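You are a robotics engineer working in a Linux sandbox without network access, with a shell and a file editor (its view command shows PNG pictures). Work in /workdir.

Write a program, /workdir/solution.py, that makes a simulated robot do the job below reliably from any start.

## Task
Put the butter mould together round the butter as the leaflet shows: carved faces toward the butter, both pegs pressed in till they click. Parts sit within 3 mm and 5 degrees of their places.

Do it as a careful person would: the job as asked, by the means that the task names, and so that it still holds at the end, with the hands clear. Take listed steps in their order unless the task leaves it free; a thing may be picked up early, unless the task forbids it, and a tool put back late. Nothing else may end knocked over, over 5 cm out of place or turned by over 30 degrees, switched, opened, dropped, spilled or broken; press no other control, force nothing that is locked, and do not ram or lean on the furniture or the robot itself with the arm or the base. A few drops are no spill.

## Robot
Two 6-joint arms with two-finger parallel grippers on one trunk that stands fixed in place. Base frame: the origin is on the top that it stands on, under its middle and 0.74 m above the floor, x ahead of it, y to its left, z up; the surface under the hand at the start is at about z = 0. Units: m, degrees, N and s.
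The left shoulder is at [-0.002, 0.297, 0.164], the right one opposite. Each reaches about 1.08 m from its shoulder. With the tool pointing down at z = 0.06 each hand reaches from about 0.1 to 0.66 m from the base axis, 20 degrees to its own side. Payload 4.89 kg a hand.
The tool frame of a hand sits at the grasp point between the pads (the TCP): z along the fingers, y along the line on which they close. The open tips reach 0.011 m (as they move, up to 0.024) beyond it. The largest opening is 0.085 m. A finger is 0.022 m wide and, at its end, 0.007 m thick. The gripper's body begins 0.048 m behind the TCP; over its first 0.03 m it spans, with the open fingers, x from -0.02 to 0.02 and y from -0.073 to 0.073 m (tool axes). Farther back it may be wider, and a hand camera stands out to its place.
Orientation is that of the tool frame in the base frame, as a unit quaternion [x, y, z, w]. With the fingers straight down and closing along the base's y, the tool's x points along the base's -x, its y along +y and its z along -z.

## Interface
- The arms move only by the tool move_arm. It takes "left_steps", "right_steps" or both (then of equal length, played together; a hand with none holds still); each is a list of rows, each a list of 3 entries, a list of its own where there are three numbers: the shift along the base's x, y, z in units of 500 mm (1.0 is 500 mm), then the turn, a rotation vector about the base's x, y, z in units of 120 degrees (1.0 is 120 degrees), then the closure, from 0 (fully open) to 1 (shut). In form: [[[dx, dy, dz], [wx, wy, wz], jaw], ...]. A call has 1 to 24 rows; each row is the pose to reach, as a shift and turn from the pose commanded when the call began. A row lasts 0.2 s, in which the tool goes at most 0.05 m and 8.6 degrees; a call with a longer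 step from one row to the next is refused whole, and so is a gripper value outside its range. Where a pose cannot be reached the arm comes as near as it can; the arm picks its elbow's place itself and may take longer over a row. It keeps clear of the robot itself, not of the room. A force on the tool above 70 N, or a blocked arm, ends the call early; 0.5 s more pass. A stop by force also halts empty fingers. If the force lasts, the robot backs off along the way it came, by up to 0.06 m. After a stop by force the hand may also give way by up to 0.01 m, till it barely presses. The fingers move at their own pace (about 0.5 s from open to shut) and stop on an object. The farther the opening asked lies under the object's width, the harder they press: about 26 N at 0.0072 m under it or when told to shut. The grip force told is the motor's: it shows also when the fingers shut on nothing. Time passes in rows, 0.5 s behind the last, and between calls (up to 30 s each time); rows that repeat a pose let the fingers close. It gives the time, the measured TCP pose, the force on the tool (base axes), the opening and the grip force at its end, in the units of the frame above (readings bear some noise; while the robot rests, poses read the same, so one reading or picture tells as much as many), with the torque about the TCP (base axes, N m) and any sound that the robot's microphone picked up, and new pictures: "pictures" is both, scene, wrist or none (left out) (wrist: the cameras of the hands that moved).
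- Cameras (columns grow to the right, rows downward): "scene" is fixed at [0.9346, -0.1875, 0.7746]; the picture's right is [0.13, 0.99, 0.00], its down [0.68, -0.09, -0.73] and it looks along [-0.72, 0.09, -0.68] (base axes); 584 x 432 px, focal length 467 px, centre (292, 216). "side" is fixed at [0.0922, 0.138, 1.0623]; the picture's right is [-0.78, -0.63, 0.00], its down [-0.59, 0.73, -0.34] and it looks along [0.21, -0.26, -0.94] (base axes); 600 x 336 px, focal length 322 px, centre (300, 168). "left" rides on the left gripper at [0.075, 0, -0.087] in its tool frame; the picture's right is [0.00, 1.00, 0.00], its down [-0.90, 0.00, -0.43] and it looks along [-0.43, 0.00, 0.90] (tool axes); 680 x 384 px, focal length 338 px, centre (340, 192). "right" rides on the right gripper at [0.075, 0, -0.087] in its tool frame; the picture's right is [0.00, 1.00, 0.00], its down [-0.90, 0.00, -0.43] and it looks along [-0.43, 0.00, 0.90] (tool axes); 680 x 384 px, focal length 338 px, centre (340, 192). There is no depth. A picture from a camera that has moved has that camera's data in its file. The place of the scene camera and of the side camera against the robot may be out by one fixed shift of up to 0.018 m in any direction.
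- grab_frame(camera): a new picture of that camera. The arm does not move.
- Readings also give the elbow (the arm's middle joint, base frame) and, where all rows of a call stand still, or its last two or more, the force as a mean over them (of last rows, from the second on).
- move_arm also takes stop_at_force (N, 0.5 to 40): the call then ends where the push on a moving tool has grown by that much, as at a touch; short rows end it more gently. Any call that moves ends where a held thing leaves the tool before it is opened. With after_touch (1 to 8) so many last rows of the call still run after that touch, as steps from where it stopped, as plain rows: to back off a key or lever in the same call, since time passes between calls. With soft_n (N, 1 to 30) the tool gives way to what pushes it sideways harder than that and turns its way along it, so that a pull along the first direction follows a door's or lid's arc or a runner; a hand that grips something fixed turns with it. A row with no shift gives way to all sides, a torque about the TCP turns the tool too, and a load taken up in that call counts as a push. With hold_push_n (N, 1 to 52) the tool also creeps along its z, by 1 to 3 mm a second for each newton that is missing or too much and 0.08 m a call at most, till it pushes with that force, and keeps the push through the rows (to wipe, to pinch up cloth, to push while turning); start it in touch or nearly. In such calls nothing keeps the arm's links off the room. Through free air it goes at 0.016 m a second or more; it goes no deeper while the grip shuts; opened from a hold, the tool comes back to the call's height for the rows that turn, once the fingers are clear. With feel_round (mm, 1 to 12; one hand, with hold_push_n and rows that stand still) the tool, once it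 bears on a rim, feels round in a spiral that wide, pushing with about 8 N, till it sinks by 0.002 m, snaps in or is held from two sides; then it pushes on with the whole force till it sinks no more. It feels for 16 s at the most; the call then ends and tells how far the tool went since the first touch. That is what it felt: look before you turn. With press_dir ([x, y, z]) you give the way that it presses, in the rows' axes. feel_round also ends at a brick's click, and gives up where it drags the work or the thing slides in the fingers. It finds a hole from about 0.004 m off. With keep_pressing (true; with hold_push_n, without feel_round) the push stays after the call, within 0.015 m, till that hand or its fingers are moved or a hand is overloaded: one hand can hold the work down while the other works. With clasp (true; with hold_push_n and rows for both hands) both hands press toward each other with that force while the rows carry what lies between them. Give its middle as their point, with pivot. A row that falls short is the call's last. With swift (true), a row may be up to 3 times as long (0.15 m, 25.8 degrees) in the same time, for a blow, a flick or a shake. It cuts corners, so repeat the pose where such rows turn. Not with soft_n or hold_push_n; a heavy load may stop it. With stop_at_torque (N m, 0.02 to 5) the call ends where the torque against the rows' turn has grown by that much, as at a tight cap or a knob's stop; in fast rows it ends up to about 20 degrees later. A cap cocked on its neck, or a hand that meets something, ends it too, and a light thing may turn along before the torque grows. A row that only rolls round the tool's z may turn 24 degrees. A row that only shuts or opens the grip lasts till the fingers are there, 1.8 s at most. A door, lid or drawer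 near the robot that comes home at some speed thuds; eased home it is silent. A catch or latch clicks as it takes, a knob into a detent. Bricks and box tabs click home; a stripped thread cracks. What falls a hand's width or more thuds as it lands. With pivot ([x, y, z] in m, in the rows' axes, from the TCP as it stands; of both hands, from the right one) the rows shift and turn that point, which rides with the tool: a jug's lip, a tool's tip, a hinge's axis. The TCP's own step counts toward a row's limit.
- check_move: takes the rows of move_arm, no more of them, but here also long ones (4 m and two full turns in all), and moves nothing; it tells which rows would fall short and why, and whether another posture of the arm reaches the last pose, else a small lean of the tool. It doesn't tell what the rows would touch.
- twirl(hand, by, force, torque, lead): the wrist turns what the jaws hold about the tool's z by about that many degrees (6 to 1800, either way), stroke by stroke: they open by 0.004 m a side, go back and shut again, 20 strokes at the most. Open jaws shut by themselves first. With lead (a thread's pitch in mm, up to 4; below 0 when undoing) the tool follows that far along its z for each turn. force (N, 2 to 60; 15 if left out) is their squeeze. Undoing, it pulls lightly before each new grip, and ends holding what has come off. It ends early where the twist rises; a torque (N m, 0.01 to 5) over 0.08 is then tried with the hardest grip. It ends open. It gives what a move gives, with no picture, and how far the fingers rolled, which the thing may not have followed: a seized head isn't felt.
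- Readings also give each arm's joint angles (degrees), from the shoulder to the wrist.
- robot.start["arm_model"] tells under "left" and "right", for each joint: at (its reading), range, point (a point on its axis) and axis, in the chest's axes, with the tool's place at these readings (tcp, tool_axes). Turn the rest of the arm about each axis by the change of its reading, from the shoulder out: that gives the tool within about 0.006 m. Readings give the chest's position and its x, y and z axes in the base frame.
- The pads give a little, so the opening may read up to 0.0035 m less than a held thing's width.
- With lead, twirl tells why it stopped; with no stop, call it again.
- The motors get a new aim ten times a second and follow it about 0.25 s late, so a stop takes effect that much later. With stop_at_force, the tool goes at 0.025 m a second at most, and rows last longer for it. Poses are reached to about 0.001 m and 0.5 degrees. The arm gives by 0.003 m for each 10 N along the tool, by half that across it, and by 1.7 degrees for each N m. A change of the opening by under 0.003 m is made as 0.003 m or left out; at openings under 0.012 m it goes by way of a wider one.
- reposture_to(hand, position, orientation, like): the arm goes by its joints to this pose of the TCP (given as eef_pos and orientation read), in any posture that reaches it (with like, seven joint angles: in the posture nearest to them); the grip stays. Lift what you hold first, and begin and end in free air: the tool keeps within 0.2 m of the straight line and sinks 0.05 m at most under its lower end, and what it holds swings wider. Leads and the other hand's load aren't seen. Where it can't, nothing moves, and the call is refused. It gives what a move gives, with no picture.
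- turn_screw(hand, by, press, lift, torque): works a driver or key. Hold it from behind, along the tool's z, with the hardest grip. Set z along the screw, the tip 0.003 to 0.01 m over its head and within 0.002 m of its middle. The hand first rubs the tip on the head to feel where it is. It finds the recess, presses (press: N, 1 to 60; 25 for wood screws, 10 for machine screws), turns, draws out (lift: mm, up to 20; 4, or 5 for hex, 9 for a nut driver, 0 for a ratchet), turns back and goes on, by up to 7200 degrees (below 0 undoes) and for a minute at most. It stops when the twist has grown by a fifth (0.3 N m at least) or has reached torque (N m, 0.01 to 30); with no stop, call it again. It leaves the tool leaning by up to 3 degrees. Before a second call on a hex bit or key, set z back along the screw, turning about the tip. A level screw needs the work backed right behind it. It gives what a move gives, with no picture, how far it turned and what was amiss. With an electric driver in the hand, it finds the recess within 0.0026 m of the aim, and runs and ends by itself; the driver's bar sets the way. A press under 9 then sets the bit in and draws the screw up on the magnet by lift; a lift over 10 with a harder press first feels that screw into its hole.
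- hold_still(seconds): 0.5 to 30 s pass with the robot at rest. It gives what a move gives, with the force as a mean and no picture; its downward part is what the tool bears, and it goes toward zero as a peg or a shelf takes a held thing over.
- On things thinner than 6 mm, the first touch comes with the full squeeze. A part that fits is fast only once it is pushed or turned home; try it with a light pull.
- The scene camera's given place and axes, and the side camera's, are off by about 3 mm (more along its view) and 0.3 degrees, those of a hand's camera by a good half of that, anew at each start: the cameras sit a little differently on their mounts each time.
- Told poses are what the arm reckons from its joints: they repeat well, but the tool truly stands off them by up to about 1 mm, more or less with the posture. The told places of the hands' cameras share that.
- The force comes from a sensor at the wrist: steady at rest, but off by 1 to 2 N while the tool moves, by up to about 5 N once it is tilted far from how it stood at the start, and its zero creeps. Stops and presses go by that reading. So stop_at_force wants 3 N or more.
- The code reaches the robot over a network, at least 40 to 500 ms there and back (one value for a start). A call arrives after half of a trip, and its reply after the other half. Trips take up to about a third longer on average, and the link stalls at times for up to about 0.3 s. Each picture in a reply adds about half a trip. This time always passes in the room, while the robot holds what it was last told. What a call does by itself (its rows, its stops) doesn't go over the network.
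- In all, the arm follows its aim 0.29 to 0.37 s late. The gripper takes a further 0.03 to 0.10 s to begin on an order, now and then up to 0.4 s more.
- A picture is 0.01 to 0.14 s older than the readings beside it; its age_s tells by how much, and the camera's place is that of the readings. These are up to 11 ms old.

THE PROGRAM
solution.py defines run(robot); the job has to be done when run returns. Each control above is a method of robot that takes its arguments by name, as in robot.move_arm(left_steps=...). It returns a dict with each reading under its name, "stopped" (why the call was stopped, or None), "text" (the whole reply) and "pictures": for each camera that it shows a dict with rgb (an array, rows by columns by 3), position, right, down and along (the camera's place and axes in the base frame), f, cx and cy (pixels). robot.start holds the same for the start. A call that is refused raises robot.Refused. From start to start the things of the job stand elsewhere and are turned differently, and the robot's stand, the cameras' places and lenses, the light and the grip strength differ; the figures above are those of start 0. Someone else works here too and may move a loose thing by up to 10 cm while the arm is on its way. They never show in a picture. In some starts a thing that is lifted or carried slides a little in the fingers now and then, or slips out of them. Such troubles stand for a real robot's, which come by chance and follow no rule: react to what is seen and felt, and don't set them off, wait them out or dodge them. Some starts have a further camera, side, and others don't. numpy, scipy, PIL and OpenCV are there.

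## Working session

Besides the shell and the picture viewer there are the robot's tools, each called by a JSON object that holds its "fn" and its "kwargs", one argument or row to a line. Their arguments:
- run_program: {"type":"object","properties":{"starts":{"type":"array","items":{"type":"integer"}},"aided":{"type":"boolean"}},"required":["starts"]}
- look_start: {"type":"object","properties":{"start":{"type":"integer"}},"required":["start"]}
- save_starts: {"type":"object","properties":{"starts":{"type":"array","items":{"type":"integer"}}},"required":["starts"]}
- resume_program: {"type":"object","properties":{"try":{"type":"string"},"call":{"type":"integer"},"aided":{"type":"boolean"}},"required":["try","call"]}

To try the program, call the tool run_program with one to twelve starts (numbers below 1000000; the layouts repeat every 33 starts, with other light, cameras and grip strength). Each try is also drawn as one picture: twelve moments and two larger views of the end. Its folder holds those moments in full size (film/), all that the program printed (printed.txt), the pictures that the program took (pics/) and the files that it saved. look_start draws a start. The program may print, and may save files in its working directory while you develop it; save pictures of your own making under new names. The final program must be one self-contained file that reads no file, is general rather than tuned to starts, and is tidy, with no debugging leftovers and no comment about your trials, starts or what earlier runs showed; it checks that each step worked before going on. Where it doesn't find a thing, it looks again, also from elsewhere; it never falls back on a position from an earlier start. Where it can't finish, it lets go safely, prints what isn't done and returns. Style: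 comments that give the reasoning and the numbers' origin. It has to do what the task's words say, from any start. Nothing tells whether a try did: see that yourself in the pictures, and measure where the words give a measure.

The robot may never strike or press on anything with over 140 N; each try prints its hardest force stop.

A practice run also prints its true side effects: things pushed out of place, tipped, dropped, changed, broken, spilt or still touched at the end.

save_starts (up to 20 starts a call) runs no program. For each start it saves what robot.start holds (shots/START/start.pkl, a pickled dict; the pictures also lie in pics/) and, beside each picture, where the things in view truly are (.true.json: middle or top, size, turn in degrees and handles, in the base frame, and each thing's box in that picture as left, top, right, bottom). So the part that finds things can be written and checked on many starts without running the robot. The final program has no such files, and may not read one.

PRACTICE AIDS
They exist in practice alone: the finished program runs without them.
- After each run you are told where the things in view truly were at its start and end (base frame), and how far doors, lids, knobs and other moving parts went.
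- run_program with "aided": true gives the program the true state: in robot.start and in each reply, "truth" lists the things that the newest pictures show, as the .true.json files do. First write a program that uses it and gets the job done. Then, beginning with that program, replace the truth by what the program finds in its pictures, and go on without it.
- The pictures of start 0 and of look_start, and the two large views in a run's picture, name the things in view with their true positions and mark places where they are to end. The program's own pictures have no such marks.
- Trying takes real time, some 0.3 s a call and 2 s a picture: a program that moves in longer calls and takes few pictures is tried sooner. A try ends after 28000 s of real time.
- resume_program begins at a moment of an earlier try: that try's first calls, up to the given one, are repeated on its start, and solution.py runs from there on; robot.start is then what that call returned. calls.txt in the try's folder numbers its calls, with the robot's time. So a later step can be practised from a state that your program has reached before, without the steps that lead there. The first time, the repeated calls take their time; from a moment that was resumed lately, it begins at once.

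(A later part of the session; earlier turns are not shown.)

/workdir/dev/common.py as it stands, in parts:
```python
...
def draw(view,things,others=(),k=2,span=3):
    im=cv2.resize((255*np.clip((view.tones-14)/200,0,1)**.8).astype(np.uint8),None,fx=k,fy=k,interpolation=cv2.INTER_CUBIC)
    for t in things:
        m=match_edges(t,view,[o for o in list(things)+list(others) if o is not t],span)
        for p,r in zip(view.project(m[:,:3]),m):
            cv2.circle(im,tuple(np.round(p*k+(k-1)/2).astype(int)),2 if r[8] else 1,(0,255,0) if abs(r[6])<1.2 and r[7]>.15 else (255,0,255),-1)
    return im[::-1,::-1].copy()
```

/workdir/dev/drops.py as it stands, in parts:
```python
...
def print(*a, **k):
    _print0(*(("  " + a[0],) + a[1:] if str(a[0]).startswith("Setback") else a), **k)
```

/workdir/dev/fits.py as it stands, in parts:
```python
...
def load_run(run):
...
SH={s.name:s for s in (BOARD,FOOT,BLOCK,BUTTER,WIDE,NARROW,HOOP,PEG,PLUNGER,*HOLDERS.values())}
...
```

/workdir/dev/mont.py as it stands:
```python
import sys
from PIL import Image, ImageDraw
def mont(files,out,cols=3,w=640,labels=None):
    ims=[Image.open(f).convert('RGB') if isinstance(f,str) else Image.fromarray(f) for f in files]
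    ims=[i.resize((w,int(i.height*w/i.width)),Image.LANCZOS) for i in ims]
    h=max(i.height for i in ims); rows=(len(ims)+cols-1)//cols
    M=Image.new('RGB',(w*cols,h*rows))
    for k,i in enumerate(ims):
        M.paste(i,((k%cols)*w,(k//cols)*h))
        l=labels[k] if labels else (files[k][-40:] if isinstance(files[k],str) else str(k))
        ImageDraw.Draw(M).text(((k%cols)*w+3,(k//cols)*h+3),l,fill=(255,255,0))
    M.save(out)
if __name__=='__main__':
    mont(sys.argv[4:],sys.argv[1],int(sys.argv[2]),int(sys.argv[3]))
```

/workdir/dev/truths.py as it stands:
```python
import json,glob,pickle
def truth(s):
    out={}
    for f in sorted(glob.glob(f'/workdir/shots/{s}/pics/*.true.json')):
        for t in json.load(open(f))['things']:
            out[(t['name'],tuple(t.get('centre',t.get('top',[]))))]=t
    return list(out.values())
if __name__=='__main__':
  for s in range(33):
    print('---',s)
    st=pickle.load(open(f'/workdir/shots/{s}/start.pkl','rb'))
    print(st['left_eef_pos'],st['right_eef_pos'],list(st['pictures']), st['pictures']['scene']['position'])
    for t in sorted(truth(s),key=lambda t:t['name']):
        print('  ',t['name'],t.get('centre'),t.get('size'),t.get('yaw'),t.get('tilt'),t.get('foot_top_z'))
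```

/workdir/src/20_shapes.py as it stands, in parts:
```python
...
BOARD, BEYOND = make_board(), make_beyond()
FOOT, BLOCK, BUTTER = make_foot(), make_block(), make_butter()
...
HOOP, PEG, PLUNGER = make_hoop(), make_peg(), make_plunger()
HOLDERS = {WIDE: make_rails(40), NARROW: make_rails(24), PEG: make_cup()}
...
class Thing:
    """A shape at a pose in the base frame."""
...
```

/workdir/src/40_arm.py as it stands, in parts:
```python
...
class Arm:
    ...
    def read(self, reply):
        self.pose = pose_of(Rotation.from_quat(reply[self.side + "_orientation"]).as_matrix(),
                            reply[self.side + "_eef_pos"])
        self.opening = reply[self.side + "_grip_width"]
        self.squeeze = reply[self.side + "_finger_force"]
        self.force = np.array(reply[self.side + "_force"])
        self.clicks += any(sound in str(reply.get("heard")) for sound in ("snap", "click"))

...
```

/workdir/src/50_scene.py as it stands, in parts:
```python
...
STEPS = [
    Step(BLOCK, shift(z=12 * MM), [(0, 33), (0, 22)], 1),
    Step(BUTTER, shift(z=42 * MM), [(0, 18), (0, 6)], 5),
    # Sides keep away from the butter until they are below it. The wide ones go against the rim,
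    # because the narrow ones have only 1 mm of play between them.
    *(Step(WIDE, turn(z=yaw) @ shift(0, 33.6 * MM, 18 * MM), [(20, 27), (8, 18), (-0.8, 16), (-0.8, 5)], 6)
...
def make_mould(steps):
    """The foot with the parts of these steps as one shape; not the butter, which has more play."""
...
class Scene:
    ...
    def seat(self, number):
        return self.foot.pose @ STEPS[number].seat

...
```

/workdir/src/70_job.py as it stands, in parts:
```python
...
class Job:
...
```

```bash
cd /workdir; cat src/70_job.py
```

```text
# ------------------------------------------------------------------------------------------------
# The job
# ------------------------------------------------------------------------------------------------

# Where each hand stops (x, y, yaw) to look the work area over from a height of 0.27 m. The yaws
# differ widely, because the camera's error on its mount turns with the hand and so shows.
TOUR = {"right": ((0.32, -0.55, 90), (0.30, -0.36, 20), (0.32, -0.30, 150), (0.36, -0.12, -40), (0.30, -0.15, 90)),
        "left": ((0.30, 0.25, -90), (0.30, 0.08, -10), (0.32, 0.02, -160), (0.34, -0.14, 40), (0.28, -0.17, -90))}
# Bearings by which an idle arm leaves. The board lies nearer to the right arm, whose shoulder is
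# only out of the left hand's way when it has turned its back on it.
PARKING = {"left": (25,), "right": (-25, -60, -95, -130)}
SIDEWAYS = 15 * MM      # kept between things and whatever passes them
# Where a part is lowered (mm, tool axes) when it has met an edge. Along the pads a single picture
# tells its place in the hand least well.
RETRIES = ((0, 0), (0, 0), (1.3, 0), (-1.3, 0), (0, 1.3), (0, -1.3))
MOVES_A_STEP = 10

# load is the part in the tool's frame, origin the pose from which it was taken.
Hold = namedtuple("Hold", "load width origin")


class Job:
    def __init__(self, robot):
        self.arms = [Arm(robot, "right"), Arm(robot, "left")]
        self.arm = None                 # the one at work; the other is parked
        self.hold = None
        self.scene = Scene()
        self.clicked = set()            # the steps of the pegs that were heard to click
        self.unchecked = None           # a point round which things have to be looked at
        self.moves, self.setbacks = Counter(), Counter()
        self.tours = 0

    # ---- getting about and looking ----

    def use(self, arm):
        if arm is not self.arm:
            other = self.arms[arm is self.arms[0]]
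            other.swing(PARKING[other.side])
            was_parked, self.arm = self.arm, arm
            if was_parked:
                arm.swing(PARKING[arm.side][::-1])

    def tour(self):
        """Pictures of the whole work area by both hands, from new sides each time."""
        views, extra = [], (0, 25, -25, 12, -12)[self.tours % 5]
        self.tours += 1
        for arm in self.arms:
            self.use(arm)
            arm.move(at_height(arm.pose, max(arm.pose[2, 3], 0.21)))
            arm.ask_opening(FULL_OPENING)
            for x, y, yaw in TOUR[arm.side]:
                arm.follow(arm.across(arm.pose, shift(x, y, 0.27) @ turn(z=yaw + extra) @ DOWN))
                views.append(arm.look())
        return views

    def look_round(self, point, count):
        """Pictures of point from up to count sides, a quarter turn apart."""
        relief, views = Relief(self.scene.obstacles(), SIDEWAYS), []
        # This puts point in the picture's middle, 0.29 m away and 36 degrees off the vertical.
        poses = [shift(*point) @ turn(z=yaw) @ DOWN @ turn(y=-10) @ shift(0.05, 0, -0.17)
                 for yaw in np.arange(45, 360, 90) + 20 * sum(self.setbacks.values())]
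        for arm in sorted(self.arms, key=lambda arm: abs(arm.radius(point) - 0.48) - 0.15 * (arm is self.arm)):
            if len(views) < min(count, 3):
                self.use(arm)
                arm.ask_opening(FULL_OPENING)
                twist = arm.wrist(arm.pose)[1]
                for pose in sorted(poses, key=lambda pose: abs(arm.wrist(pose)[1] - twist)):
                    pose = shift(z=max(0, arm.lift(pose, relief))) @ pose
                    if len(views) < count and arm.reaches(way := arm.route(arm.pose, pose, relief)):
                        arm.follow(way)
                        views.append(arm.look())
        return views

    def survey(self):
        """The first look: finds all things and, by them, the cameras' colour balance and mounts."""
        scene = self.scene = Scene()
        views = self.tour()
        own = {arm.camera: [view for view in views if view.camera is arm.camera] for arm in self.arms}
        for camera in own:
            camera.balance(own[camera])
        scene.find_mould(views)
        for camera in own:
            calibrate(camera, own[camera], [scene.foot], [])
        scene.find_missing(views)
        level = [scene.foot] + [part for part in scene.loose if part.shape in HOLDERS]
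        for camera in own:
            calibrate(camera, own[camera], level, scene.things(*level))
        scene.board = find_board(views, scene.things())
        if not scene.board:
            raise Setback("the board is not to be seen")
        scene.find_missing(views)

    def take_stock(self, after_setback):
        """Brings the scene up to date: first where something has happened, then everywhere if need be."""
        if not self.scene.board:
            self.survey()
        scene, point, lost = self.scene, self.unchecked, False
        if point is not None:
            views = self.look_round(point, 4 if after_setback else 2)
            lost = len(views) < 2 or (scene.foot.distance([point * [1, 1, 0]])[0] < 0.1 and not scene.align(views))
            if not lost:
                scene.review(views, point, 0.15)
                if scene.missing() and not after_setback:
                    raise Setback(f"the {scene.missing()[0].name} is not where it was put")
                scene.find_missing(views, np.repeat(point[:2], 2) + [-0.18, 0.18] * 2)
        if lost or scene.missing():
            views = self.tour()
            if not scene.align(views):
                scene.find_mould(views)
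                scene.align(views)
            scene.review(views, scene.foot.middle, np.inf)
            scene.find_missing(views)
        self.unchecked = None
        self.clicked &= set(scene.seated)

    # ---- moving one part ----

    def choose(self, part, seats, whim):
        """The best move that an arm can really make, and the way to where it first looks at the part."""
        planner = Planner(self.scene, part, whim)
        with_part, without = (Relief(self.scene.obstacles(*but), SIDEWAYS) for but in ((), (part,)))
        for goals in planner.stages(self.arms, seats):
            moves = [move for arm in self.arms for move in planner.moves(arm, part.pose, goals, 8)]
            best = min(moves, key=lambda move: move.cost, default=None)
            # Moves of about the same cost are grouped by arm, as a change of arms takes a while.
            for move in sorted(moves, key=lambda move: ((move.cost - best.cost) // 2, move.arm is not best.arm, move.cost)):
                arm, take = move.arm, part.pose @ move.grip
                over, put = (self.tool_at(move.goal, inverse(move.grip), point) for point in (move.goal.way[0], (0, 0)))
                self.use(arm)
                for hover in (take @ shift(z=-0.11), take @ shift(z=-0.06)):
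                    way = arm.route(arm.pose, hover, with_part)
                    if gap(arm.body(hover, FULL_OPENING), planner.obstacles) > 5 * MM and arm.reaches(
                            way, [take], arm.route(take, over, without, Thing(part.shape, inverse(move.grip))), [put]):
                        return move, way
        return None

    def take(self, part, move, way):
        arm, views = self.arm, []
        arm.ask_opening(FULL_OPENING)
        arm.follow(way)
        for back in (45 * MM, 40 * MM):
            views.append(arm.look())
            part.pose = fit(part, views, self.scene.things(part), (6, 6, 1, 3, 3, 6), (20, 12, 8, 5, 3, 3)).pose
            self.expect(part, views[-1], CREDIBLE)
            self.scene.ground(part)
            arm.ask_opening(move.opening)
            arm.settle(part.pose @ move.grip @ shift(z=-back))
        arm.play(straight(arm.pose, part.pose @ move.grip, 3 * MM), stop_at_force=5)
        if not is_at(arm.pose, part.pose @ move.grip, 3 * MM, 3):
            arm.move(arm.pose @ shift(z=-40 * MM), 8 * MM)
            raise Setback(f"the fingers met something on their way to the {part.shape.name}")
        view = arm.look()
        seen = fit(part, [view], self.scene.things(part), (2, 2, 2, 1, 1, 2), (16, 10, 6, 4, 3))
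        try:
            self.expect(seen, view, 0.35)
            self.pinch(part.shape, move.width)
        except Setback:
            self.let_go(move.opening)
            raise
        self.scene.loose.remove(part)
        self.hold = Hold(Thing(part.shape, inverse(arm.pose) @ part.pose), move.width, part.pose)

    def expect(self, part, view, quality):
        others = [thing for thing in self.scene.things() if length(thing.middle - part.middle) > 8 * MM]
        if Sighting(part.shape, part.pose, [view], others).quality < quality:
            raise Setback(f"the {part.shape.name} is not where it was seen")

    def pinch(self, shape, width):
        arm = self.arm
        if shape is BUTTER:
            # It gives 1 mm for 2.2 N, can be lifted with 1.6 N and keeps a dent from 7 N on. The
            # fingers overshoot on a long stroke and make none under 3 mm, so they close from 3.3 mm
            # away, a little farther each time, until the squeeze is just enough.
            for ask in width - np.arange(0.75, 3, 0.25) * MM:
                arm.open_to(ask + 3.3 * MM)
                arm.open_to(ask)
                # The squeeze reads 0.5 N off, so it is averaged with what the opening implies.
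                if arm.squeeze > 1.2 and (arm.squeeze + 2.2 * (width - arm.opening) / MM) / 2 > 2.1:
                    break
        else:
            arm.open_to(width - 9 * MM)
        if not self.grips(width):
            raise Setback(f"the fingers missed the {shape.name}")

    def grips(self, width):
        """Whether the fingers press on something this wide; the pads give by up to 3.5 mm."""
        return -4 * MM < self.arm.opening - width < 2.5 * MM and self.arm.squeeze > 0.5

    def let_go(self, opening):
        self.arm.open_to(opening)
        self.hold = None
        self.arm.move(self.arm.pose @ shift(z=-45 * MM), 6 * MM)

    def tool_at(self, goal, load, point):
        out, up = np.multiply(point, MM)
        return self.scene.foot.pose @ goal.place @ shift(0, out, up) @ goal.stance @ inverse(load)

    def measure(self, goal):
        """Finds the part in the hand and the mould in one picture, so that the camera's error cancels."""
        arm, load, view = self.arm, self.hold.load, self.arm.look()
        pads = arm.pose @ shift(z=tip_reach(self.hold.width) - 8 * MM)
        # It may have slid along the pads or swung between them; what is round there may also spin.
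        spin = 4 if load.shape in (HOOP, PLUNGER) else 0.5
        slips = [np.eye(4), turn(y=6), turn(y=-6), shift(x=4 * MM), shift(x=-4 * MM),
                 *(shift(*-down * MM * pads[2, :3]) for down in (4, 9)), turn(z=spin), turn(z=-spin)]
        shape = load.shape
        if shape is BUTTER:
            shape = make_butter(*(1 - abs(load.pose[1, :3]) * (1 - arm.opening / self.hold.width)).round(2))
        found = [fit(Thing(shape, pads @ slip @ inverse(pads) @ arm.pose @ load.pose), [view],
                     self.scene.things(), (2, 0.7, 2, 0.7, 3, spin), (16, 10, 6, 4, 3, 2), pads)
                 for slip in slips]
        # One picture tells depth poorly, so a slide is believed only if it fits clearly better.
        seen = max(found, key=lambda seen: seen.edge_share + 0.06 * (seen is found[0]))
        if seen.edge_share < 0.4:
            raise Setback(f"the {load.shape.name} has turned in the hand")
        load.pose = inverse(arm.pose) @ seen.pose
        if goal.in_mould and not self.scene.align([view], seen):
            raise Setback("the mould is not where it was seen")

    def lower(self, poses):
        """Goes down by these poses until the part bears; tells how far above the last one that was."""
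        arm = self.arm
        # What comes down on the butter, or is the butter, is not pushed beyond its place.
        beyond, force = (0, 3) if self.hold.load.shape in (BUTTER, PLUNGER) else (3 * MM, 6)
        stops = [arm.pose, *poses[:-1], shift(z=-beyond) @ poses[-1]]
        arm.play([pose for leg in zip(stops, stops[1:]) for pose in straight(*leg, 2 * MM)], stop_at_force=force)
        if not self.grips(self.hold.width):
            raise Setback(f"the {self.hold.load.shape.name} has left the hand")
        return arm.pose[2, 3] - poses[-1][2, 3]

    def put(self, goal):
        arm, load = self.arm, self.hold.load

        def tool(point=(0, 0)):
            return self.tool_at(goal, load.pose, point)

        if is_near(Thing(load.shape, self.hold.origin), tool() @ load.pose, 14 * MM, 16) and (
                abs(arm.pose[2, 3] - tool()[2, 3]) < 3 * MM) and load.shape is not HOOP:
            # It is down in its place and only leans or is a little off, so it needn't come out.
            arm.move(shift(z=1 * MM) @ tool(), 2 * MM, stop_at_force=8)
            self.lower([tool()])
        else:
            arm.move(shift(z=12 * MM) @ arm.pose, 4 * MM, stop_at_force=12)     # in case it is caught
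            arm.follow(arm.route(arm.pose, tool(goal.way[0]), Relief(self.scene.obstacles(), SIDEWAYS), load))
            for aside in RETRIES:
                self.measure(goal)
                arm.settle(tool(goal.way[1]))
                self.measure(goal)
                offset = shift(*arm.pose[:2, :2] @ aside * MM)
                arm.settle(offset @ tool(goal.way[1]))
                # Whatever edge a part can land on is 6 mm or more above its place.
                if self.lower([offset @ tool(point) for point in [*goal.way[2:], (0, 0)]]) < 3.5 * MM:
                    break
                arm.move(at_height(arm.pose, tool(goal.way[0])[2, 3]), 6 * MM)
            else:
                raise Setback(f"the {load.shape.name} does not go into its place")
        self.scene.loose.append(Thing(load.shape, tool() @ load.pose))
        self.unchecked = self.scene.loose[-1].middle
        self.let_go(self.hold.width + RELEASE)

    def put_back(self):
        """Frees the hand after a setback: what it still holds goes back where it came from."""
        arm, (load, width, origin) = self.arm, self.hold
        if self.grips(width):
            back = origin @ inverse(load.pose)
            if not is_at(arm.pose, back, 15 * MM, 5):
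                relief = Relief(self.scene.obstacles(), SIDEWAYS)
                arm.move(shift(z=30 * MM) @ arm.pose, 8 * MM)
                arm.follow(arm.route(arm.pose, shift(z=60 * MM) @ back, relief, load))
                arm.settle(shift(z=40 * MM) @ back)
            self.lower([back])
            self.scene.loose.append(Thing(load.shape, origin))
        self.let_go(width + RELEASE)

    def press(self, number):
        """Presses a peg home with the shut fingers, until it is heard to click."""
        relief = Relief(self.scene.obstacles(), SIDEWAYS)
        # The fingers close across the mould, so that they keep clear of the narrow side.
        overs = [self.scene.seat(number) @ shift(z=112 * MM + tip_reach(0)) @ turn(z=yaw) @ DOWN for yaw in (0, 180)]
        for arm, over in itertools.product(sorted(self.arms, key=lambda arm: arm is not self.arm), overs):
            self.use(arm)
            if np.isfinite(arm.strain(over[None])) and arm.reaches(way := arm.route(arm.pose, over, relief)):
                break
        else:
            raise Setback("no hand reaches the peg")
        arm.ask_opening(0)
        arm.follow(way)
        arm.settle(over)
        self.unchecked, at_rest, clicks = self.scene.seated[number].middle, arm.force[2], arm.clicks
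        arm.play(straight(over, shift(z=-12 * MM) @ over, 2 * MM), stop_at_force=5)
        # The arm gives 3 mm for 10 N, so each step adds about that. Push fits take up to 45 N.
        for _ in range(10):
            if arm.clicks == clicks and arm.force[2] - at_rest < 52:
                arm.play(straight(arm.pose, shift(z=-3.5 * MM) @ arm.pose, 1 * MM))
        arm.play(straight(arm.pose, shift(z=50 * MM) @ arm.pose, 8 * MM))
        if arm.clicks == clicks:
            raise Setback("the peg did not click")
        self.clicked.add(number)

    # ---- the whole ----

    def open_steps(self):
        return [number for number, step in enumerate(STEPS)
                if number not in (self.clicked if step.shape is PEG else self.scene.seated)]

    def advance(self, number):
        """Makes one move toward getting this step done."""
        scene, step = self.scene, STEPS[number]
        if number in scene.seated:
            return self.press(number)
        # The nearest comes first: one that has fallen on the mould would be in the other's way.
        parts = sorted((part for part in scene.loose if part.shape is step.shape),
                       key=lambda part: length(part.middle - scene.seat(number)[:3, 3]))
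        if not parts:
            raise Setback(f"no {step.shape.name} is to be seen")
        seats = [Goal(step.seat, same, step.way, True) for same in step.shape.alike]
        part = parts[0]
        self.unchecked = part.middle
        plan = self.choose(part, seats, 0.7 * self.setbacks[number])
        if not plan:
            raise Setback(f"no hand can grip the {step.shape.name}")
        try:
            self.take(part, *plan)
        except Setback:
            scene.loose.remove(part)
            raise
        clicks = self.arm.clicks
        self.put(plan[0].goal)
        if step.shape is PEG and plan[0].goal.in_mould and self.arm.clicks > clicks:
            self.clicked.add(number)

    def work(self):
        number, after_setback = 0, False
        while self.moves[number] < MOVES_A_STEP:
            try:
                if self.hold:
                    self.put_back()
                self.take_stock(after_setback)
                if not self.open_steps():
                    return
                number, after_setback = self.open_steps()[0], False
                self.advance(number)
            except Setback as setback:
                print(f"Setback with the {STEPS[number].shape.name}: {setback}")
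                self.setbacks[number] += 1
                after_setback = True
                if self.hold:
                    self.unchecked = apply(self.arm.pose, self.hold.load.middle) * [1, 1, 0] + [0, 0, 0.04]
            self.moves[number] += 1

    def withdraw(self):
        """Sets down whatever is still held and takes the hands clear."""
        if self.hold:
            self.lower([at_height(self.arm.pose, 0.03)])
            self.let_go(self.hold.width + RELEASE)
        self.arm.swing(PARKING[self.arm.side][:1])


def run(robot):
    job = Job(robot)
    job.work()
    job.withdraw()
    left = [STEPS[number].shape.name for number in job.open_steps()]
    print("Not done: " + ", ".join(left) if left else "The mould is put together.")
```

```bash
cd /workdir; grep -v "^       " runs/017_start19/log.txt | grep -v state | cut -c1-230
```

```text
survey foot0.55 boar0.83 hoop0.89 plun0.89 butt0.90 peg0.89 peg0.89 wide0.84 wide0.84 narr0.86 narr0.79 rose0.93 [ 319.7 -134.9    6.3] [-0.7  1.2 -0.6] [ 0.8 -0.3 -0.5]
  PLAN s0 rosette block left cost 4.2 w55/73 tip [ 0.  0. 17.] lean 0>0 seat cpu2 t 75.2
     lowered 0.8 [-0.8 -0.8  0.8] 
  PLAN s2 butter right cost 13.2 w72/85 tip [-0.  -0.7 32.4] lean 38>45 seat cpu2 t 163.8
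  DROP butter 6 16 [ 225.4 -242.4   79.7]
  Setback with the butter: DROP
   found butter [ 213.6 -258.4   36.6] up [ -0.   0. -10.] yaw -52 q0.94 cpu2
  PLAN s4 butter left cost 4.1 w52/70 tip [ 0.  0. 31.] lean 0>0 seat cpu1 t 238.3
     lowered 2.1 [-1.1 -0.7 -0.5] 
  PLAN s6 wide side left cost 3.4 w10/28 tip [ 0.  0. 75.] lean 0>0 seat cpu2 t 293.3
  DROP wide side 5 14 [434.2  11.3 138.6]
  Setback with the wide side: DROP
   found wide side [477.6  20.2  21.2] up [-1.  -9.6 -2.6] yaw -90 q0.88 cpu4
  Setback with the wide side: no hand can grip the wide side
  Setback with the wide side: no hand can grip the wide side
  Setback with the wide side: no hand can grip the wide side
  Setback with the wide side: no hand can grip the wide side
GIVE UP 2
  Setback with the wide side: no hand can grip the wide side
  Setback with the wide side: no hand can grip the wide side
  Setback with the wide side: no hand can grip the wide side
  Setback with the wide side: no hand can grip the wide side
  Setback with the wide side: no hand can grip the wide side
GIVE UP 3
  PLAN s26 narrow side right cost 3.4 w10/28 tip [ 0.  0. 75.] lean 0>0 seat cpu2 t 582.8
  DROP narrow side 3 17 [ 437.6 -298.9  138.3]
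  Setback with the narrow side: DROP
   found narrow side [ 491.8 -305.6   18.6] up [ 0.  -9.7 -2.2] yaw -91 q0.81 cpu3
  PLAN s28 narrow side right cost 6.7 w55/73 tip [ 0.  8. 45.] lean 13>7 rest [298.7  33.9] up [ 0.  -1.   0.1] cpu23 t 624.4
     lowered 1.5 [-0.2  0.   0. ] 
  PLAN s30 narrow side left cost 17.8 w55/73 tip [-0.  -5.9 56.8] lean 23>60 rest [ 229.7 -128.8] up [0. 0. 1.] cpu7 t 720.6
     REPLY left {'stopped': 'ng left the tool; the commanded pose is now the measured one'} [288.5  -5.4  87.6] [-0.7 -0.5  0.6] 47.3 t 746.4
  Setback with the narrow side: stopped in row 13 (left hand): the held thing left the tool; the commanded pose is now the measured one
   found narrow side [303.3  12.5  20.7] up [ 0.  -9.9  1.2] yaw -76 q0.90 cpu3
  PLAN s32 narrow side left cost 13.3 w55/73 tip [ 0.   4.4 36.7] lean 23>60 rest [288.9  24. ] up [0. 0. 1.] cpu11 t 773.9
     lowered 0.7 [-1.5  1.7  1.1] 
  PLAN s34 narrow side right cost 3.3 w10/28 tip [ 0.  0. 75.] lean 0>0 seat cpu1 t 850.9
     REPLY right {'stopped': 'ng left the tool; the commanded pose is now the measured one'} [299.2  35.  126.3] [ 0.  -0.2  0.1] 0.0 t 874.4
  Setback with the narrow side: stopped in row 1 (right hand): the held thing left the tool; the commanded pose is now the measured one
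CRASH ile "solution.py", line 1713, in <lambda>
    setattr(cls, name, lambda self, *a, **k: f(old, self, *a, **k))
  File "solution.py", line 1771, in _
    r = old(self, poses); print(f"     lowered {r/MM:.1f}", self.arm.force, "BLOCKED" * int(r > 3.5 * MM)); return r
  File "solution.py", line 1562, in lower
    raise Setback(f"the {self.hold.load.shape.name} has left the hand")
<run_path>.Setback: the narrow side has left the hand

  Traceback (most recent call last):
  File "solution.py", line 1824, in run
    _run(_Robot(robot))
    ~~~~^^^^^^^^^^^^^^^
  File "solution.py", line 1696, in run
    job.withdraw()
    ~~~~~~~~~~~~^^
  File "solution.py", line 1688, in withdraw
    self.lower([at_height(self.arm.pose, 0.03)])
    ~~~~~~~~~~^^^^^^^^^^^^^^^^^^^^^^^^^^^^^^^^^^
  File "solution.py", line 1713, in <lambda>
    setattr(cls, name, lambda self, *a, **k: f(old, self, *a, **k))
  File "solution.py", line 1771, in _
    r = old(self, poses); print(f"     lowered {r/MM:.1f}", self.arm.force, "BLOCKED" * int(r > 3.5 * MM)); return r
  File "solution.py", line 1562, in lower
    raise Setback(f"the {self.hold.load.shape.name} has left the hand")
<run_path>.Setback: the narrow side has left the hand

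cpu 203
```

```bash
cd /workdir; grep -v "^       " runs/017_start7/log.txt | grep -v state | cut -c1-230 | tail -n 75; ls runs/017_start7 runs/017_start7/film
```

```text
survey foot0.67 boar0.84 hoop0.84 plun0.89 butt0.88 peg0.82 peg0.82 wide0.84 wide0.83 narr0.83 narr0.73 rose0.73 [ 320.9 -135.5    3.7] [ 0.7 -0.8  2.1] [-1.1  0.3 -1.6]
  PLAN s0 rosette block left cost 4.0 w55/73 tip [ 0.  0. 17.] lean 1>0 seat cpu1 t 75.4
     lowered 2.9 [ 0.4  0.9 -0.3] 
  PLAN s2 butter right cost 7.9 w72/85 tip [ 0.   1.  29.9] lean 15>15 seat cpu3 t 166.8
     REPLY right {'stopped': 'ng left the tool; the commanded pose is now the measured one'} [ 279.4 -447.6   57. ] [-0.1 -0.2  0.1] 71.6 t 192.4
  DROP butter 5 25 [ 279.5 -447.7  112.8]
  Setback with the butter: DROP
   found butter [ 275.4 -450.9   35.1] up [-0.   0.1 10. ] yaw 116 q0.84 cpu1
  PLAN s4 butter right cost 8.3 w72/85 tip [-0.  -1.  29.9] lean 16>15 seat cpu2 t 267.1
     lowered 0.0 [ 0.  -0.6 -0.9] 
  PLAN s6 wide side left cost 3.4 w10/28 tip [ 0.  0. 75.] lean 0>0 seat cpu2 t 348.1
  DROP wide side 26 32 [ 308.3 -120.5  213.7]
  Setback with the wide side: DROP
   found plunger [223.2 -56.2  43.7] up [ 0.  0. 10.] yaw -9 q0.23 cpu3
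   found wide side [250.1 -78.1  55.2] up [-9.  -4.4 -0. ] yaw -10 q0.88 cpu4
   found plunger [223.3 -55.8  44.4] up [-0. -0. 10.] yaw 171 q0.92 cpu7
  PLAN s8 wide side left cost 15.2 w10/28 tip [ 6.7  0.  90.7] lean 39>60 seat cpu3 t 543.4
     lowered 7.5 [-1.8  1.2  0.3] BLOCKED
     lowered 7.2 [-2.3  2.6  0.9] BLOCKED
     lowered 6.6 [-1.4  1.1 -1.4] BLOCKED
     lowered -0.5 [-0.9  0.5  0. ] 
  PLAN s10 wide side right cost 3.5 w10/28 tip [ 0.  0. 75.] lean 0>0 seat cpu1 t 649.5
  DROP wide side 1 17 [360.8 123.9 129.7]
  Setback with the wide side: DROP
   found wide side [364.4 124.8  56.3] up [ 0. -0. 10.] yaw -90 q0.89 cpu4
  PLAN s12 wide side right cost 3.6 w10/28 tip [ 0.  0. 75.] lean 0>0 seat cpu1 t 703.0
     lowered -0.6 [0.  0.3 0.7] 
  PLAN s14 narrow side right cost 3.6 w10/28 tip [ 0.  0. 75.] lean 0>0 seat cpu3 t 755.1
  DROP narrow side 10 16 [ 387.8 -232.5  173.2]
  Setback with the narrow side: DROP
   found narrow side [ 415.5 -295.1   21.9] up [-1.6 -9.9 -0. ] yaw 180 q0.89 cpu3
  PLAN s16 narrow side right cost 16.0 w55/62 tip [ 0.   1.7 64. ] lean 31>60 rest [282.6  34.5] up [0. 0. 1.] cpu3 t 809.4
     lowered 3.5 [ 0.5 -1.5  1.3] BLOCKED
     lowered 3.3 [-0.4 -1.8  0.7] 
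  Setback with the narrow side: the arm fell short
   found narrow side [346.3  35.5  19.2] up [ 0.  -9.9  1.2] yaw -89 q0.89 cpu3
  PLAN s18 narrow side right cost 11.2 w55/73 tip [ 0.   5.7 59.3] lean 38>45 rest [289.7  34.5] up [0. 0. 1.] cpu3 t 891.2
     lowered 2.1 [ 0.8 -0.8  1.3] 
  PLAN s20 narrow side right cost 4.0 w10/28 tip [ 0.  0. 75.] lean 0>0 seat cpu2 t 944.2
     lowered 0.8 [-0.4 -0.2  1. ] 
  PLAN s22 narrow side right cost 3.4 w10/28 tip [ 0.  0. 75.] lean 0>0 seat cpu2 t 998.2
  DROP narrow side 6 21 [ 424.6 -342.5  136.1]
  Setback with the narrow side: DROP
   found narrow side [ 430.4 -349.    56.7] up [ 0. -0. 10.] yaw -72 q0.89 cpu3
  PLAN s24 narrow side right cost 3.9 w10/28 tip [ 0.  0. 75.] lean 0>0 seat cpu2 t 1048.7
     lowered -0.3 [0.3 0.2 1.4] 
  PLAN s26 hoop right cost 2.4 w28/46 tip [-78.   0.   2.] lean 0>0 seat cpu2 t 1106.9
  DROP hoop 24 26 [345.8 -51.9 159.9]
  Setback with the hoop: DROP
   found hoop [210.8 -82.8  27. ] up [-0.8  0.  10. ] yaw -100 q0.91 cpu5
  PLAN s28 hoop right cost 2.4 w28/46 tip [-78.   0.   2.] lean 5>0 seat cpu1 t 1167.1
  Setback with the hoop: the mould is not where it was seen
     lowered -1.1 [-1.4  0.2  5.1] 
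  PLAN s30 hoop right cost 2.3 w28/46 tip [-78.   0.   2.] lean 5>0 seat cpu1 t 1238.0
  Setback with the hoop: the mould is not where it was seen
     lowered -1.5 [-0.9 -0.7  4.6] 
  PLAN s32 hoop right cost 2.5 w28/46 tip [-78.   0.   2.] lean 5>0 seat cpu1 t 1304.9
  Setback with the hoop: the mould is not where it was seen
     lowered -1.1 [-0.4  0.1  4. ] 
  PLAN s34 hoop left cost 2.9 w28/46 tip [-78.   0.   2.] lean 5>0 seat cpu1 t 1401.5
     lowered -1.4 [0.2 1.1 3.3] 
GIVE UP 6
  PLAN s36 plunger left cost 2.8 w30/48 tip [ 0.  0. 40.] lean 0>0 seat cpu2 t 1453.2
  DROP plunger 12 17 [ 307.4 -109.2  197.1]
  Setback with the plunger: DROP
   found plunger [ 196.5 -175.8   35.7] up [ 9.  -0.  -4.3] yaw 157 q0.72 cpu3
  Setback with the plunger: no hand can grip the plunger
  Setback with the plunger: no hand can grip the plunger
  Setback with the plunger: no hand can grip the plunger
  Setback with the plunger: no hand can grip the plunger
GIVE UP 9
Not done: peg, peg, plunger
cpu 205
runs/017_start7:
calls.txt
film
film.png
fits.pkl
log.txt
pics
printed.txt
shots.pkl
solution.py
states.pkl

runs/017_start7/film:
00_0s.png
01_49s.png
02_124s.png
03_194s.png
04_301s.png
05_470s.png
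06_718s.png
07_891s.png
08_1100s.png
09_1364s.png
10_1681s.png
11_2027s.png
```

```bash
cd /workdir; awk '/PLAN s26/,/GIVE UP 6/' runs/017_start7/log.txt | cut -c1-200 | grep -E "PLAN|align|measure|Setback|lowered"; cat dev/fits.py; cat /tmp/t2.py; cat dev/common.py
```

```text
  PLAN s26 hoop right cost 2.4 w28/46 tip [-78.   0.   2.] lean 0>0 seat cpu2 t 1106.9
  Setback with the hoop: DROP
       align foot v122-125 e0.80 c0.87 n1631 moved [-0.2 -0.2 -0.6] [ 0.  -0.  -0.1]
  PLAN s28 hoop right cost 2.4 w28/46 tip [-78.   0.   2.] lean 5>0 seat cpu1 t 1167.1
       align foot v129-129 e0.55 c0.62 n74 moved [-0.8  0.7 -0.1] [ 0.   0.  -0.6]
       measure hoop v129-129 e0.93 c0.87 n103 moved [ 0.7  0.6 -0.9] [ 0.1  0.1 -0.7]
       align foot v130-130 e0.41 c0.45 n67 moved [ 0.2 -0.  -0. ] [ 0.  0. -0.]
       measure hoop v130-130 e0.94 c0.87 n103 moved [ 0.  -0.   0.2] [-0.  -0.1 -0. ]
  Setback with the hoop: the mould is not where it was seen
     lowered -1.1 [-1.4  0.2  5.1] 
       align foot v131-133 e0.80 c0.87 n1333 moved [ 0.5 -0.7 -0.7] [ 0.  -0.   0.6]
  PLAN s30 hoop right cost 2.3 w28/46 tip [-78.   0.   2.] lean 5>0 seat cpu1 t 1238.0
       align foot v137-137 e0.56 c0.61 n73 moved [-0.4  0.7 -0. ] [-0.   0.  -0.6]
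       measure hoop v137-137 e0.93 c0.86 n104 moved [ 0.5 -0.1 -1.1] [ 0.1 -0.2 -0.2]
       align foot v138-138 e0.44 c0.49 n67 moved [-0.1  0.2  0.1] [-0.   0.  -0.1]
       measure hoop v138-138 e0.94 c0.87 n104 moved [ 0.4 -0.2  0.1] [-0.1 -0.   0. ]
  Setback with the hoop: the mould is not where it was seen
     lowered -1.5 [-0.9 -0.7  4.6] 
       align foot v139-142 e0.80 c0.86 n1784 moved [ 0.8 -0.8 -0.7] [-0.   0.   0.6]
  PLAN s32 hoop right cost 2.5 w28/46 tip [-78.   0.   2.] lean 5>0 seat cpu1 t 1304.9
       align foot v146-146 e0.56 c0.62 n73 moved [-0.8  0.8 -0. ] [-0.   0.  -0.6]
       measure hoop v146-146 e0.94 c0.87 n102 moved [ 0.7  0.2 -0.6] [-0.  -0.2 -0.6]
       align foot v147-147 e0.42 c0.46 n65 moved [0.1 0.1 0. ] [-0.   0.  -0.1]
       measure hoop v147-147 e0.94 c0.87 n103 moved [-0.  -0.4 -0.2] [-0. -0. -0.]
  Setback with the hoop: the mould is not where it was seen
     lowered -1.1 [-0.4  0.1  4. ] 
       align foot v148-151 e0.80 c0.84 n1799 moved [ 0.5 -0.7 -0.7] [ 0.  -0.   0.6]
  PLAN s34 hoop left cost 2.9 w28/46 tip [-78.   0.   2.] lean 5>0 seat cpu1 t 1401.5
       align foot v155-155 e0.59 c0.76 n75 moved [-0.4 -0.5 -0.1] [-0.   0.   0.4]
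       measure hoop v155-155 e0.93 c0.90 n105 moved [ 0.  -0.1 -0.4] [-0.1 -0.2 -0.4]
       align foot v156-156 e0.53 c0.66 n67 moved [-0.4 -0.3  0. ] [0.  0.  0.2]
       measure hoop v156-156 e0.94 c0.91 n106 moved [ 0.2 -0.1 -0.3] [-0.1  0.  -0. ]
     lowered -1.4 [0.2 1.1 3.3] 
# fits.py RUN out cols width view_idx...   draws the fits made with these views
exec(open('/workdir/dev/common.py').read())
def load_run(run):
    S=pickle.load(open(run+'/shots.pkl','rb')); V=[]
    for v in S:
        c=Camera(); last=[u for u in S if u['side']==v['side']][-1]; c.mount=last['mount']; c.gain=last['gain']
        tool=np.eye(4); tool[:3,:3]=v['tR']; tool[:3,3]=v['tp']
        w=View(v,c,tool,v['w']); w.tag=v['tag']; w.side=v['side']; w.truth=v['truth']; V.append(w)
    for side in ('left','right'):
        vs=[v for v in V if v.side==side]
        if (vs[0].camera.gain==1).all():
            vs[0].camera.balance(vs[:5])
            for v in vs: v.camera=vs[0].camera
    return V,pickle.load(open(run+'/fits.pkl','rb'))
SH={s.name:s for s in (BOARD,FOOT,BLOCK,BUTTER,WIDE,NARROW,HOOP,PEG,PLUNGER,*HOLDERS.values())}
if __name__=='__main__' and len(sys.argv)>4:
    run=sorted(glob.glob('/workdir/runs/'+sys.argv[1]+'*'))[-1]; V,F=load_run(run); ims=[]
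    for k in map(int,sys.argv[5:]):
        fs=[f for f in F if f[4][-1]==k]
        th=[Thing(SH[f[1]],f[3]) for f in fs]
        ot=[Thing(SH[n],p) for n,p in fs[0][5] if n in SH and not any(n==f[1] and np.allclose(p,f[2],atol=.004) for f in fs)] if fs else []
        ims.append(draw(V[k],th,ot))
    mont(ims,sys.argv[2],int(sys.argv[3]),int(sys.argv[4]),[f'{k} {V[int(k)].tag}' for k in sys.argv[5:]])
import sys,time; sys.argv=['x']
exec(open('/workdir/dev/fits.py').read())
class R: start=pickle.load(open('/workdir/shots/0/start.pkl','rb'))
job=Job(R)
S=pickle.load(open('/workdir/runs/012_start9/shots.pkl','rb'))[:10]
job.tour=lambda:[View(v,[a for a in job.arms if a.side==v['side']][0].camera,pose_of(v['tR'],v['tp']),v['w']) for v in S]
t=time.time(); job.survey(); sc=job.scene; print(time.time()-t,[(p.shape.name,round(p.quality,2)) for p in sc.loose],sc.board.middle,yaw_of(sc.board.pose),sc.board.quality,sc.free_spots())
for k,step in enumerate(STEPS):
    part=[p for p in sc.loose if p.shape is step.shape][0]; t=time.time()
    pl=Planner(sc,part,0); seats=[Goal(step.seat,s,step.way,True) for s in step.shape.alike]
    ms=sorted([m for a in job.arms for m in pl.moves(a,part.pose,seats,8)],key=lambda m:m.cost)
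    print(step.shape.name,len(ms),round(time.time()-t,1),[len(g[1]) for g in grips(step.shape)])
    for m in ms[:2]+ms[-1:]: print('    ',m.arm.side,round(m.cost,2),m.width,round(m.opening,3),apply(m.grip,(0,0,tip_reach(m.width)))/MM,m.grip[:3,2])
    sc.loose.remove(part); sc.seated[k]=part; sc.move_mould(sc.foot.pose)
import sys,glob,pickle,json,os
sys.path.insert(0,'/workdir/dev')
from mont import mont
from truths import truth
for f in sorted(glob.glob('/workdir/src/*.py')): exec(compile(open(f).read(),f,'exec'))
np.set_printoptions(precision=2,suppress=True,linewidth=170)
NAMES={'carved rosette block':BLOCK,'cold butter pat':BUTTER,'wide mould side':WIDE,'narrow mould side':NARROW,'mould hoop':HOOP,'butter plunger':PLUNGER,'locking peg':PEG,'butter mould foot':FOOT}
def true_things(tr):
    out=[]
    for t in tr:
        if t['name'] in NAMES:
            sh=NAMES[t['name']]; m=sh.middle.copy(); m[2]=t['size'][2]/2
            th=Thing(sh,shift(*t['centre'])@turn(z=t['yaw'])@shift(*-m)); th.tilt=t['tilt']; out.append(th)
    return out
def load_views(f):
    S=pickle.load(open(f,'rb')); cams={'left':Camera(),'right':Camera()}; V=[]
    for v in S:
        tool=np.eye(4); tool[:3,:3]=v['tR']; tool[:3,3]=v['tp']
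        w=View(v,cams[v['side']],tool,v['w']); w.tag=v['tag']; w.side=v['side']; V.append(w)
    for k,c in cams.items(): c.balance([v for v in V if v.side==k and v.tag=='survey'])
    return V,cams
def draw(view,things,others=(),k=2,span=3):
    im=cv2.resize((255*np.clip((view.tones-14)/200,0,1)**.8).astype(np.uint8),None,fx=k,fy=k,interpolation=cv2.INTER_CUBIC)
    for t in things:
        m=match_edges(t,view,[o for o in list(things)+list(others) if o is not t],span)
        for p,r in zip(view.project(m[:,:3]),m):
            cv2.circle(im,tuple(np.round(p*k+(k-1)/2).astype(int)),2 if r[8] else 1,(0,255,0) if abs(r[6])<1.2 and r[7]>.15 else (255,0,255),-1)
    return im[::-1,::-1].copy()
```

```bash
cd /workdir; python dev/fits.py 017_start7 /tmp/a.png 2 900 129 130 155 156
```

```text
(no output)
```

View /tmp/a.png

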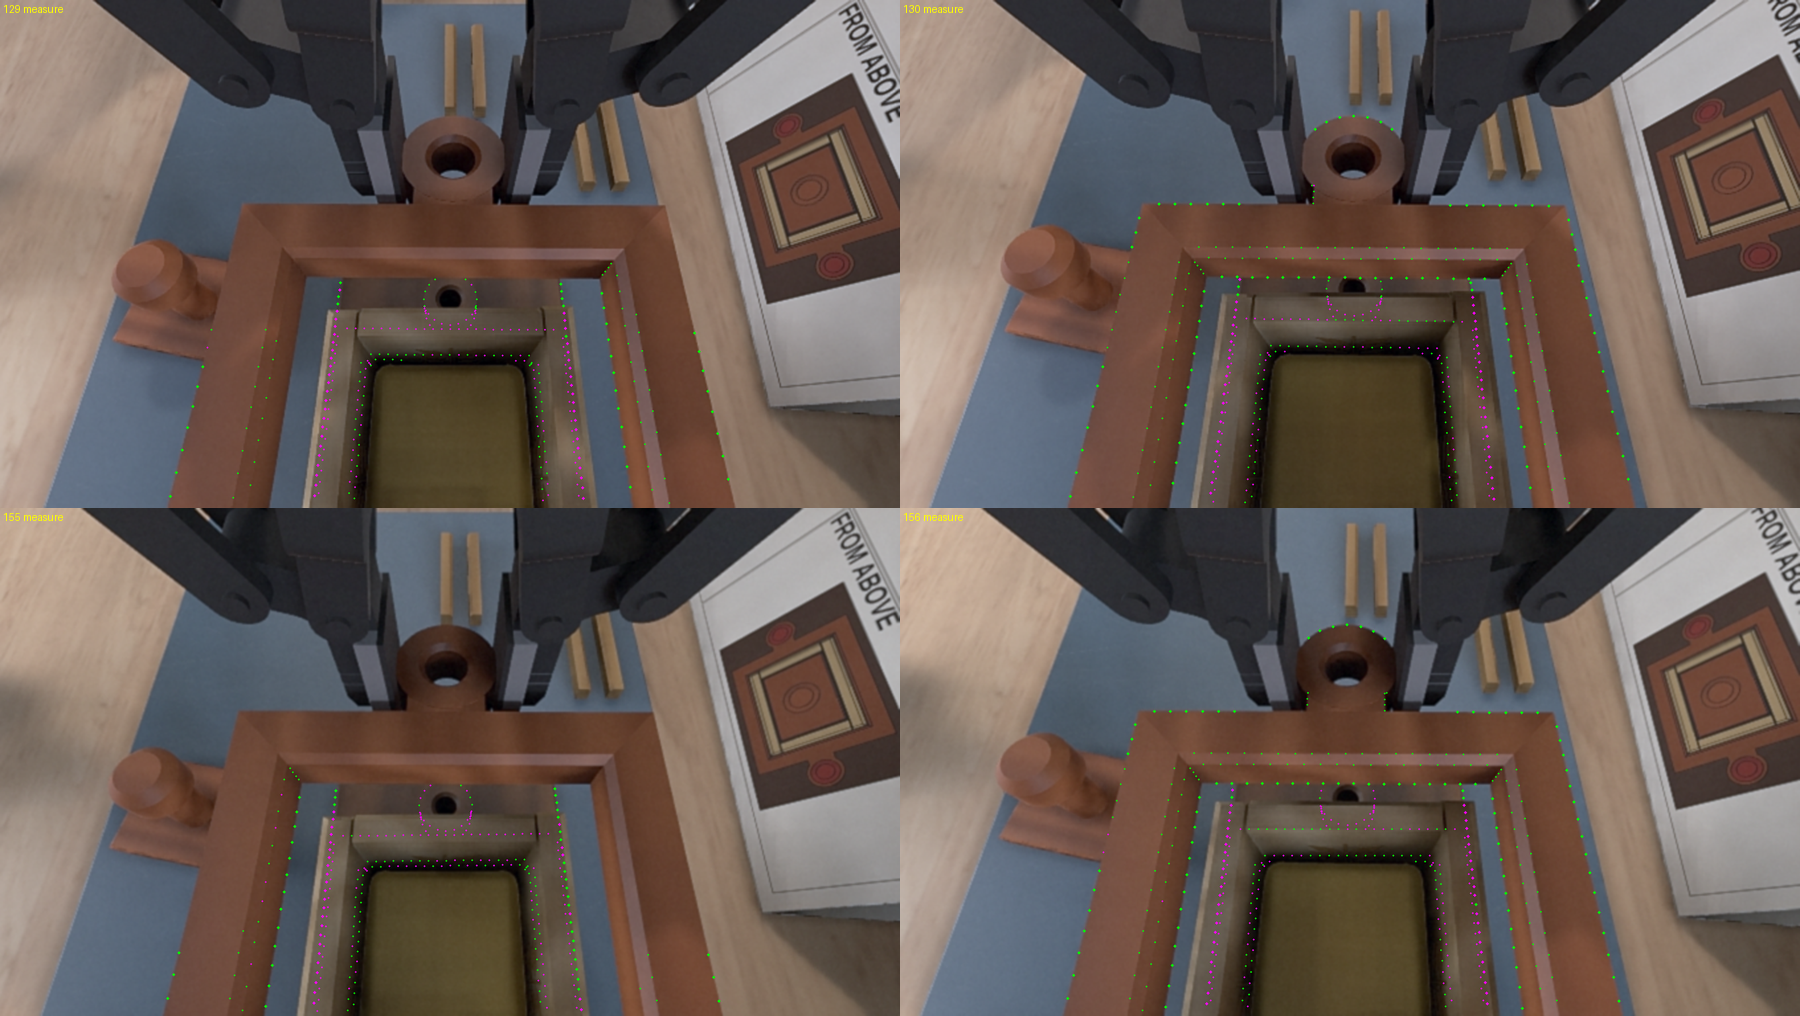

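```bash
cd /workdir; cat > dev/st.py <<'EOF'
# offline: job,V = restore('017_start7', 38)
import sys,time; _argv=sys.argv; sys.argv=['x']
exec(open('/workdir/dev/fits.py').read()); sys.argv=_argv
np.set_printoptions(precision=1,suppress=True,linewidth=170)
_C={}
def restore(run,k):
    run=sorted(glob.glob('/workdir/runs/'+run))[-1]
    class R: start=pickle.load(open('/workdir/shots/0/start.pkl','rb'))
    job=Job(R); s=pickle.load(open(run+'/states.pkl','rb'))[k]; sc=job.scene
    sc.board=Thing(BOARD,s['board']); sc.foot=Thing(FOOT,s['foot'])
    sc.holders=[Thing(HOLDERS[SH[n]],p) for n,p in s['holders']]; sc.loose=[Thing(SH[n],p) for n,p in s['loose']]
    sc.seated={k:Thing(STEPS[k].shape,sc.seat(k)) for k in s['seated']}; job.clicked=s['clicked']; job.unchecked=s['unchecked']
    for a,(g,m) in zip(job.arms,s['cams']): a.camera.gain,a.camera.mount=g,m
    job.shot=s['shot']; job.dir=run
    return job
def views_of(job):
    if job.dir not in _C: _C[job.dir]=load_run(job.dir)
    return _C[job.dir]
def show(views,things,others=(),out='/tmp/a.png',cols=2,w=800):
    mont([draw(v,things,others) for v in views],out,cols,w,[v.tag for v in views])
EOF
cat > /tmp/t.py <<'EOF'
exec(open('/workdir/dev/st.py').read())
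job=restore('017_start7',28); V,F=views_of(job); sc=job.scene
ims=[]
for k in (130,156):
    fs=[f for f in F if f[4][-1]==k]; hoop=[Thing(HOOP,f[3]) for f in fs if f[1]=='hoop']; m=[Thing(make_mould((0,1,2,3,4,5)),f[3]) for f in fs if f[1]=='foot']
    ims.append(draw(V[k],m,hoop+[sc.seated[1]])[300:,300:1100])
mont(ims,'/tmp/a.png',2,800,['',''])
EOF
python /tmp/t.py; python - <<'EOF'
import json,glob,collections,numpy as np
D=collections.defaultdict(list)
for s in range(33):
    seen={}
    for f in glob.glob(f'/workdir/shots/{s}/pics/*.true.json'):
        j=json.load(open(f)); j=j if isinstance(j,list) else j.get('things',j)
        for t in j: seen[t['name']]=t
    for n,t in seen.items(): D[n].append((t.get('centre') or t.get('top'))+t['size']+[t.get('yaw',0)])
np.set_printoptions(precision=3,suppress=True,linewidth=170)
for n,v in D.items():
    v=np.array(v); print(n,len(v),v.min(0),v.max(0))
EOF
```

```text
Traceback (most recent call last):
  File "<stdin>", line 8, in <module>
KeyError: 'size'
```

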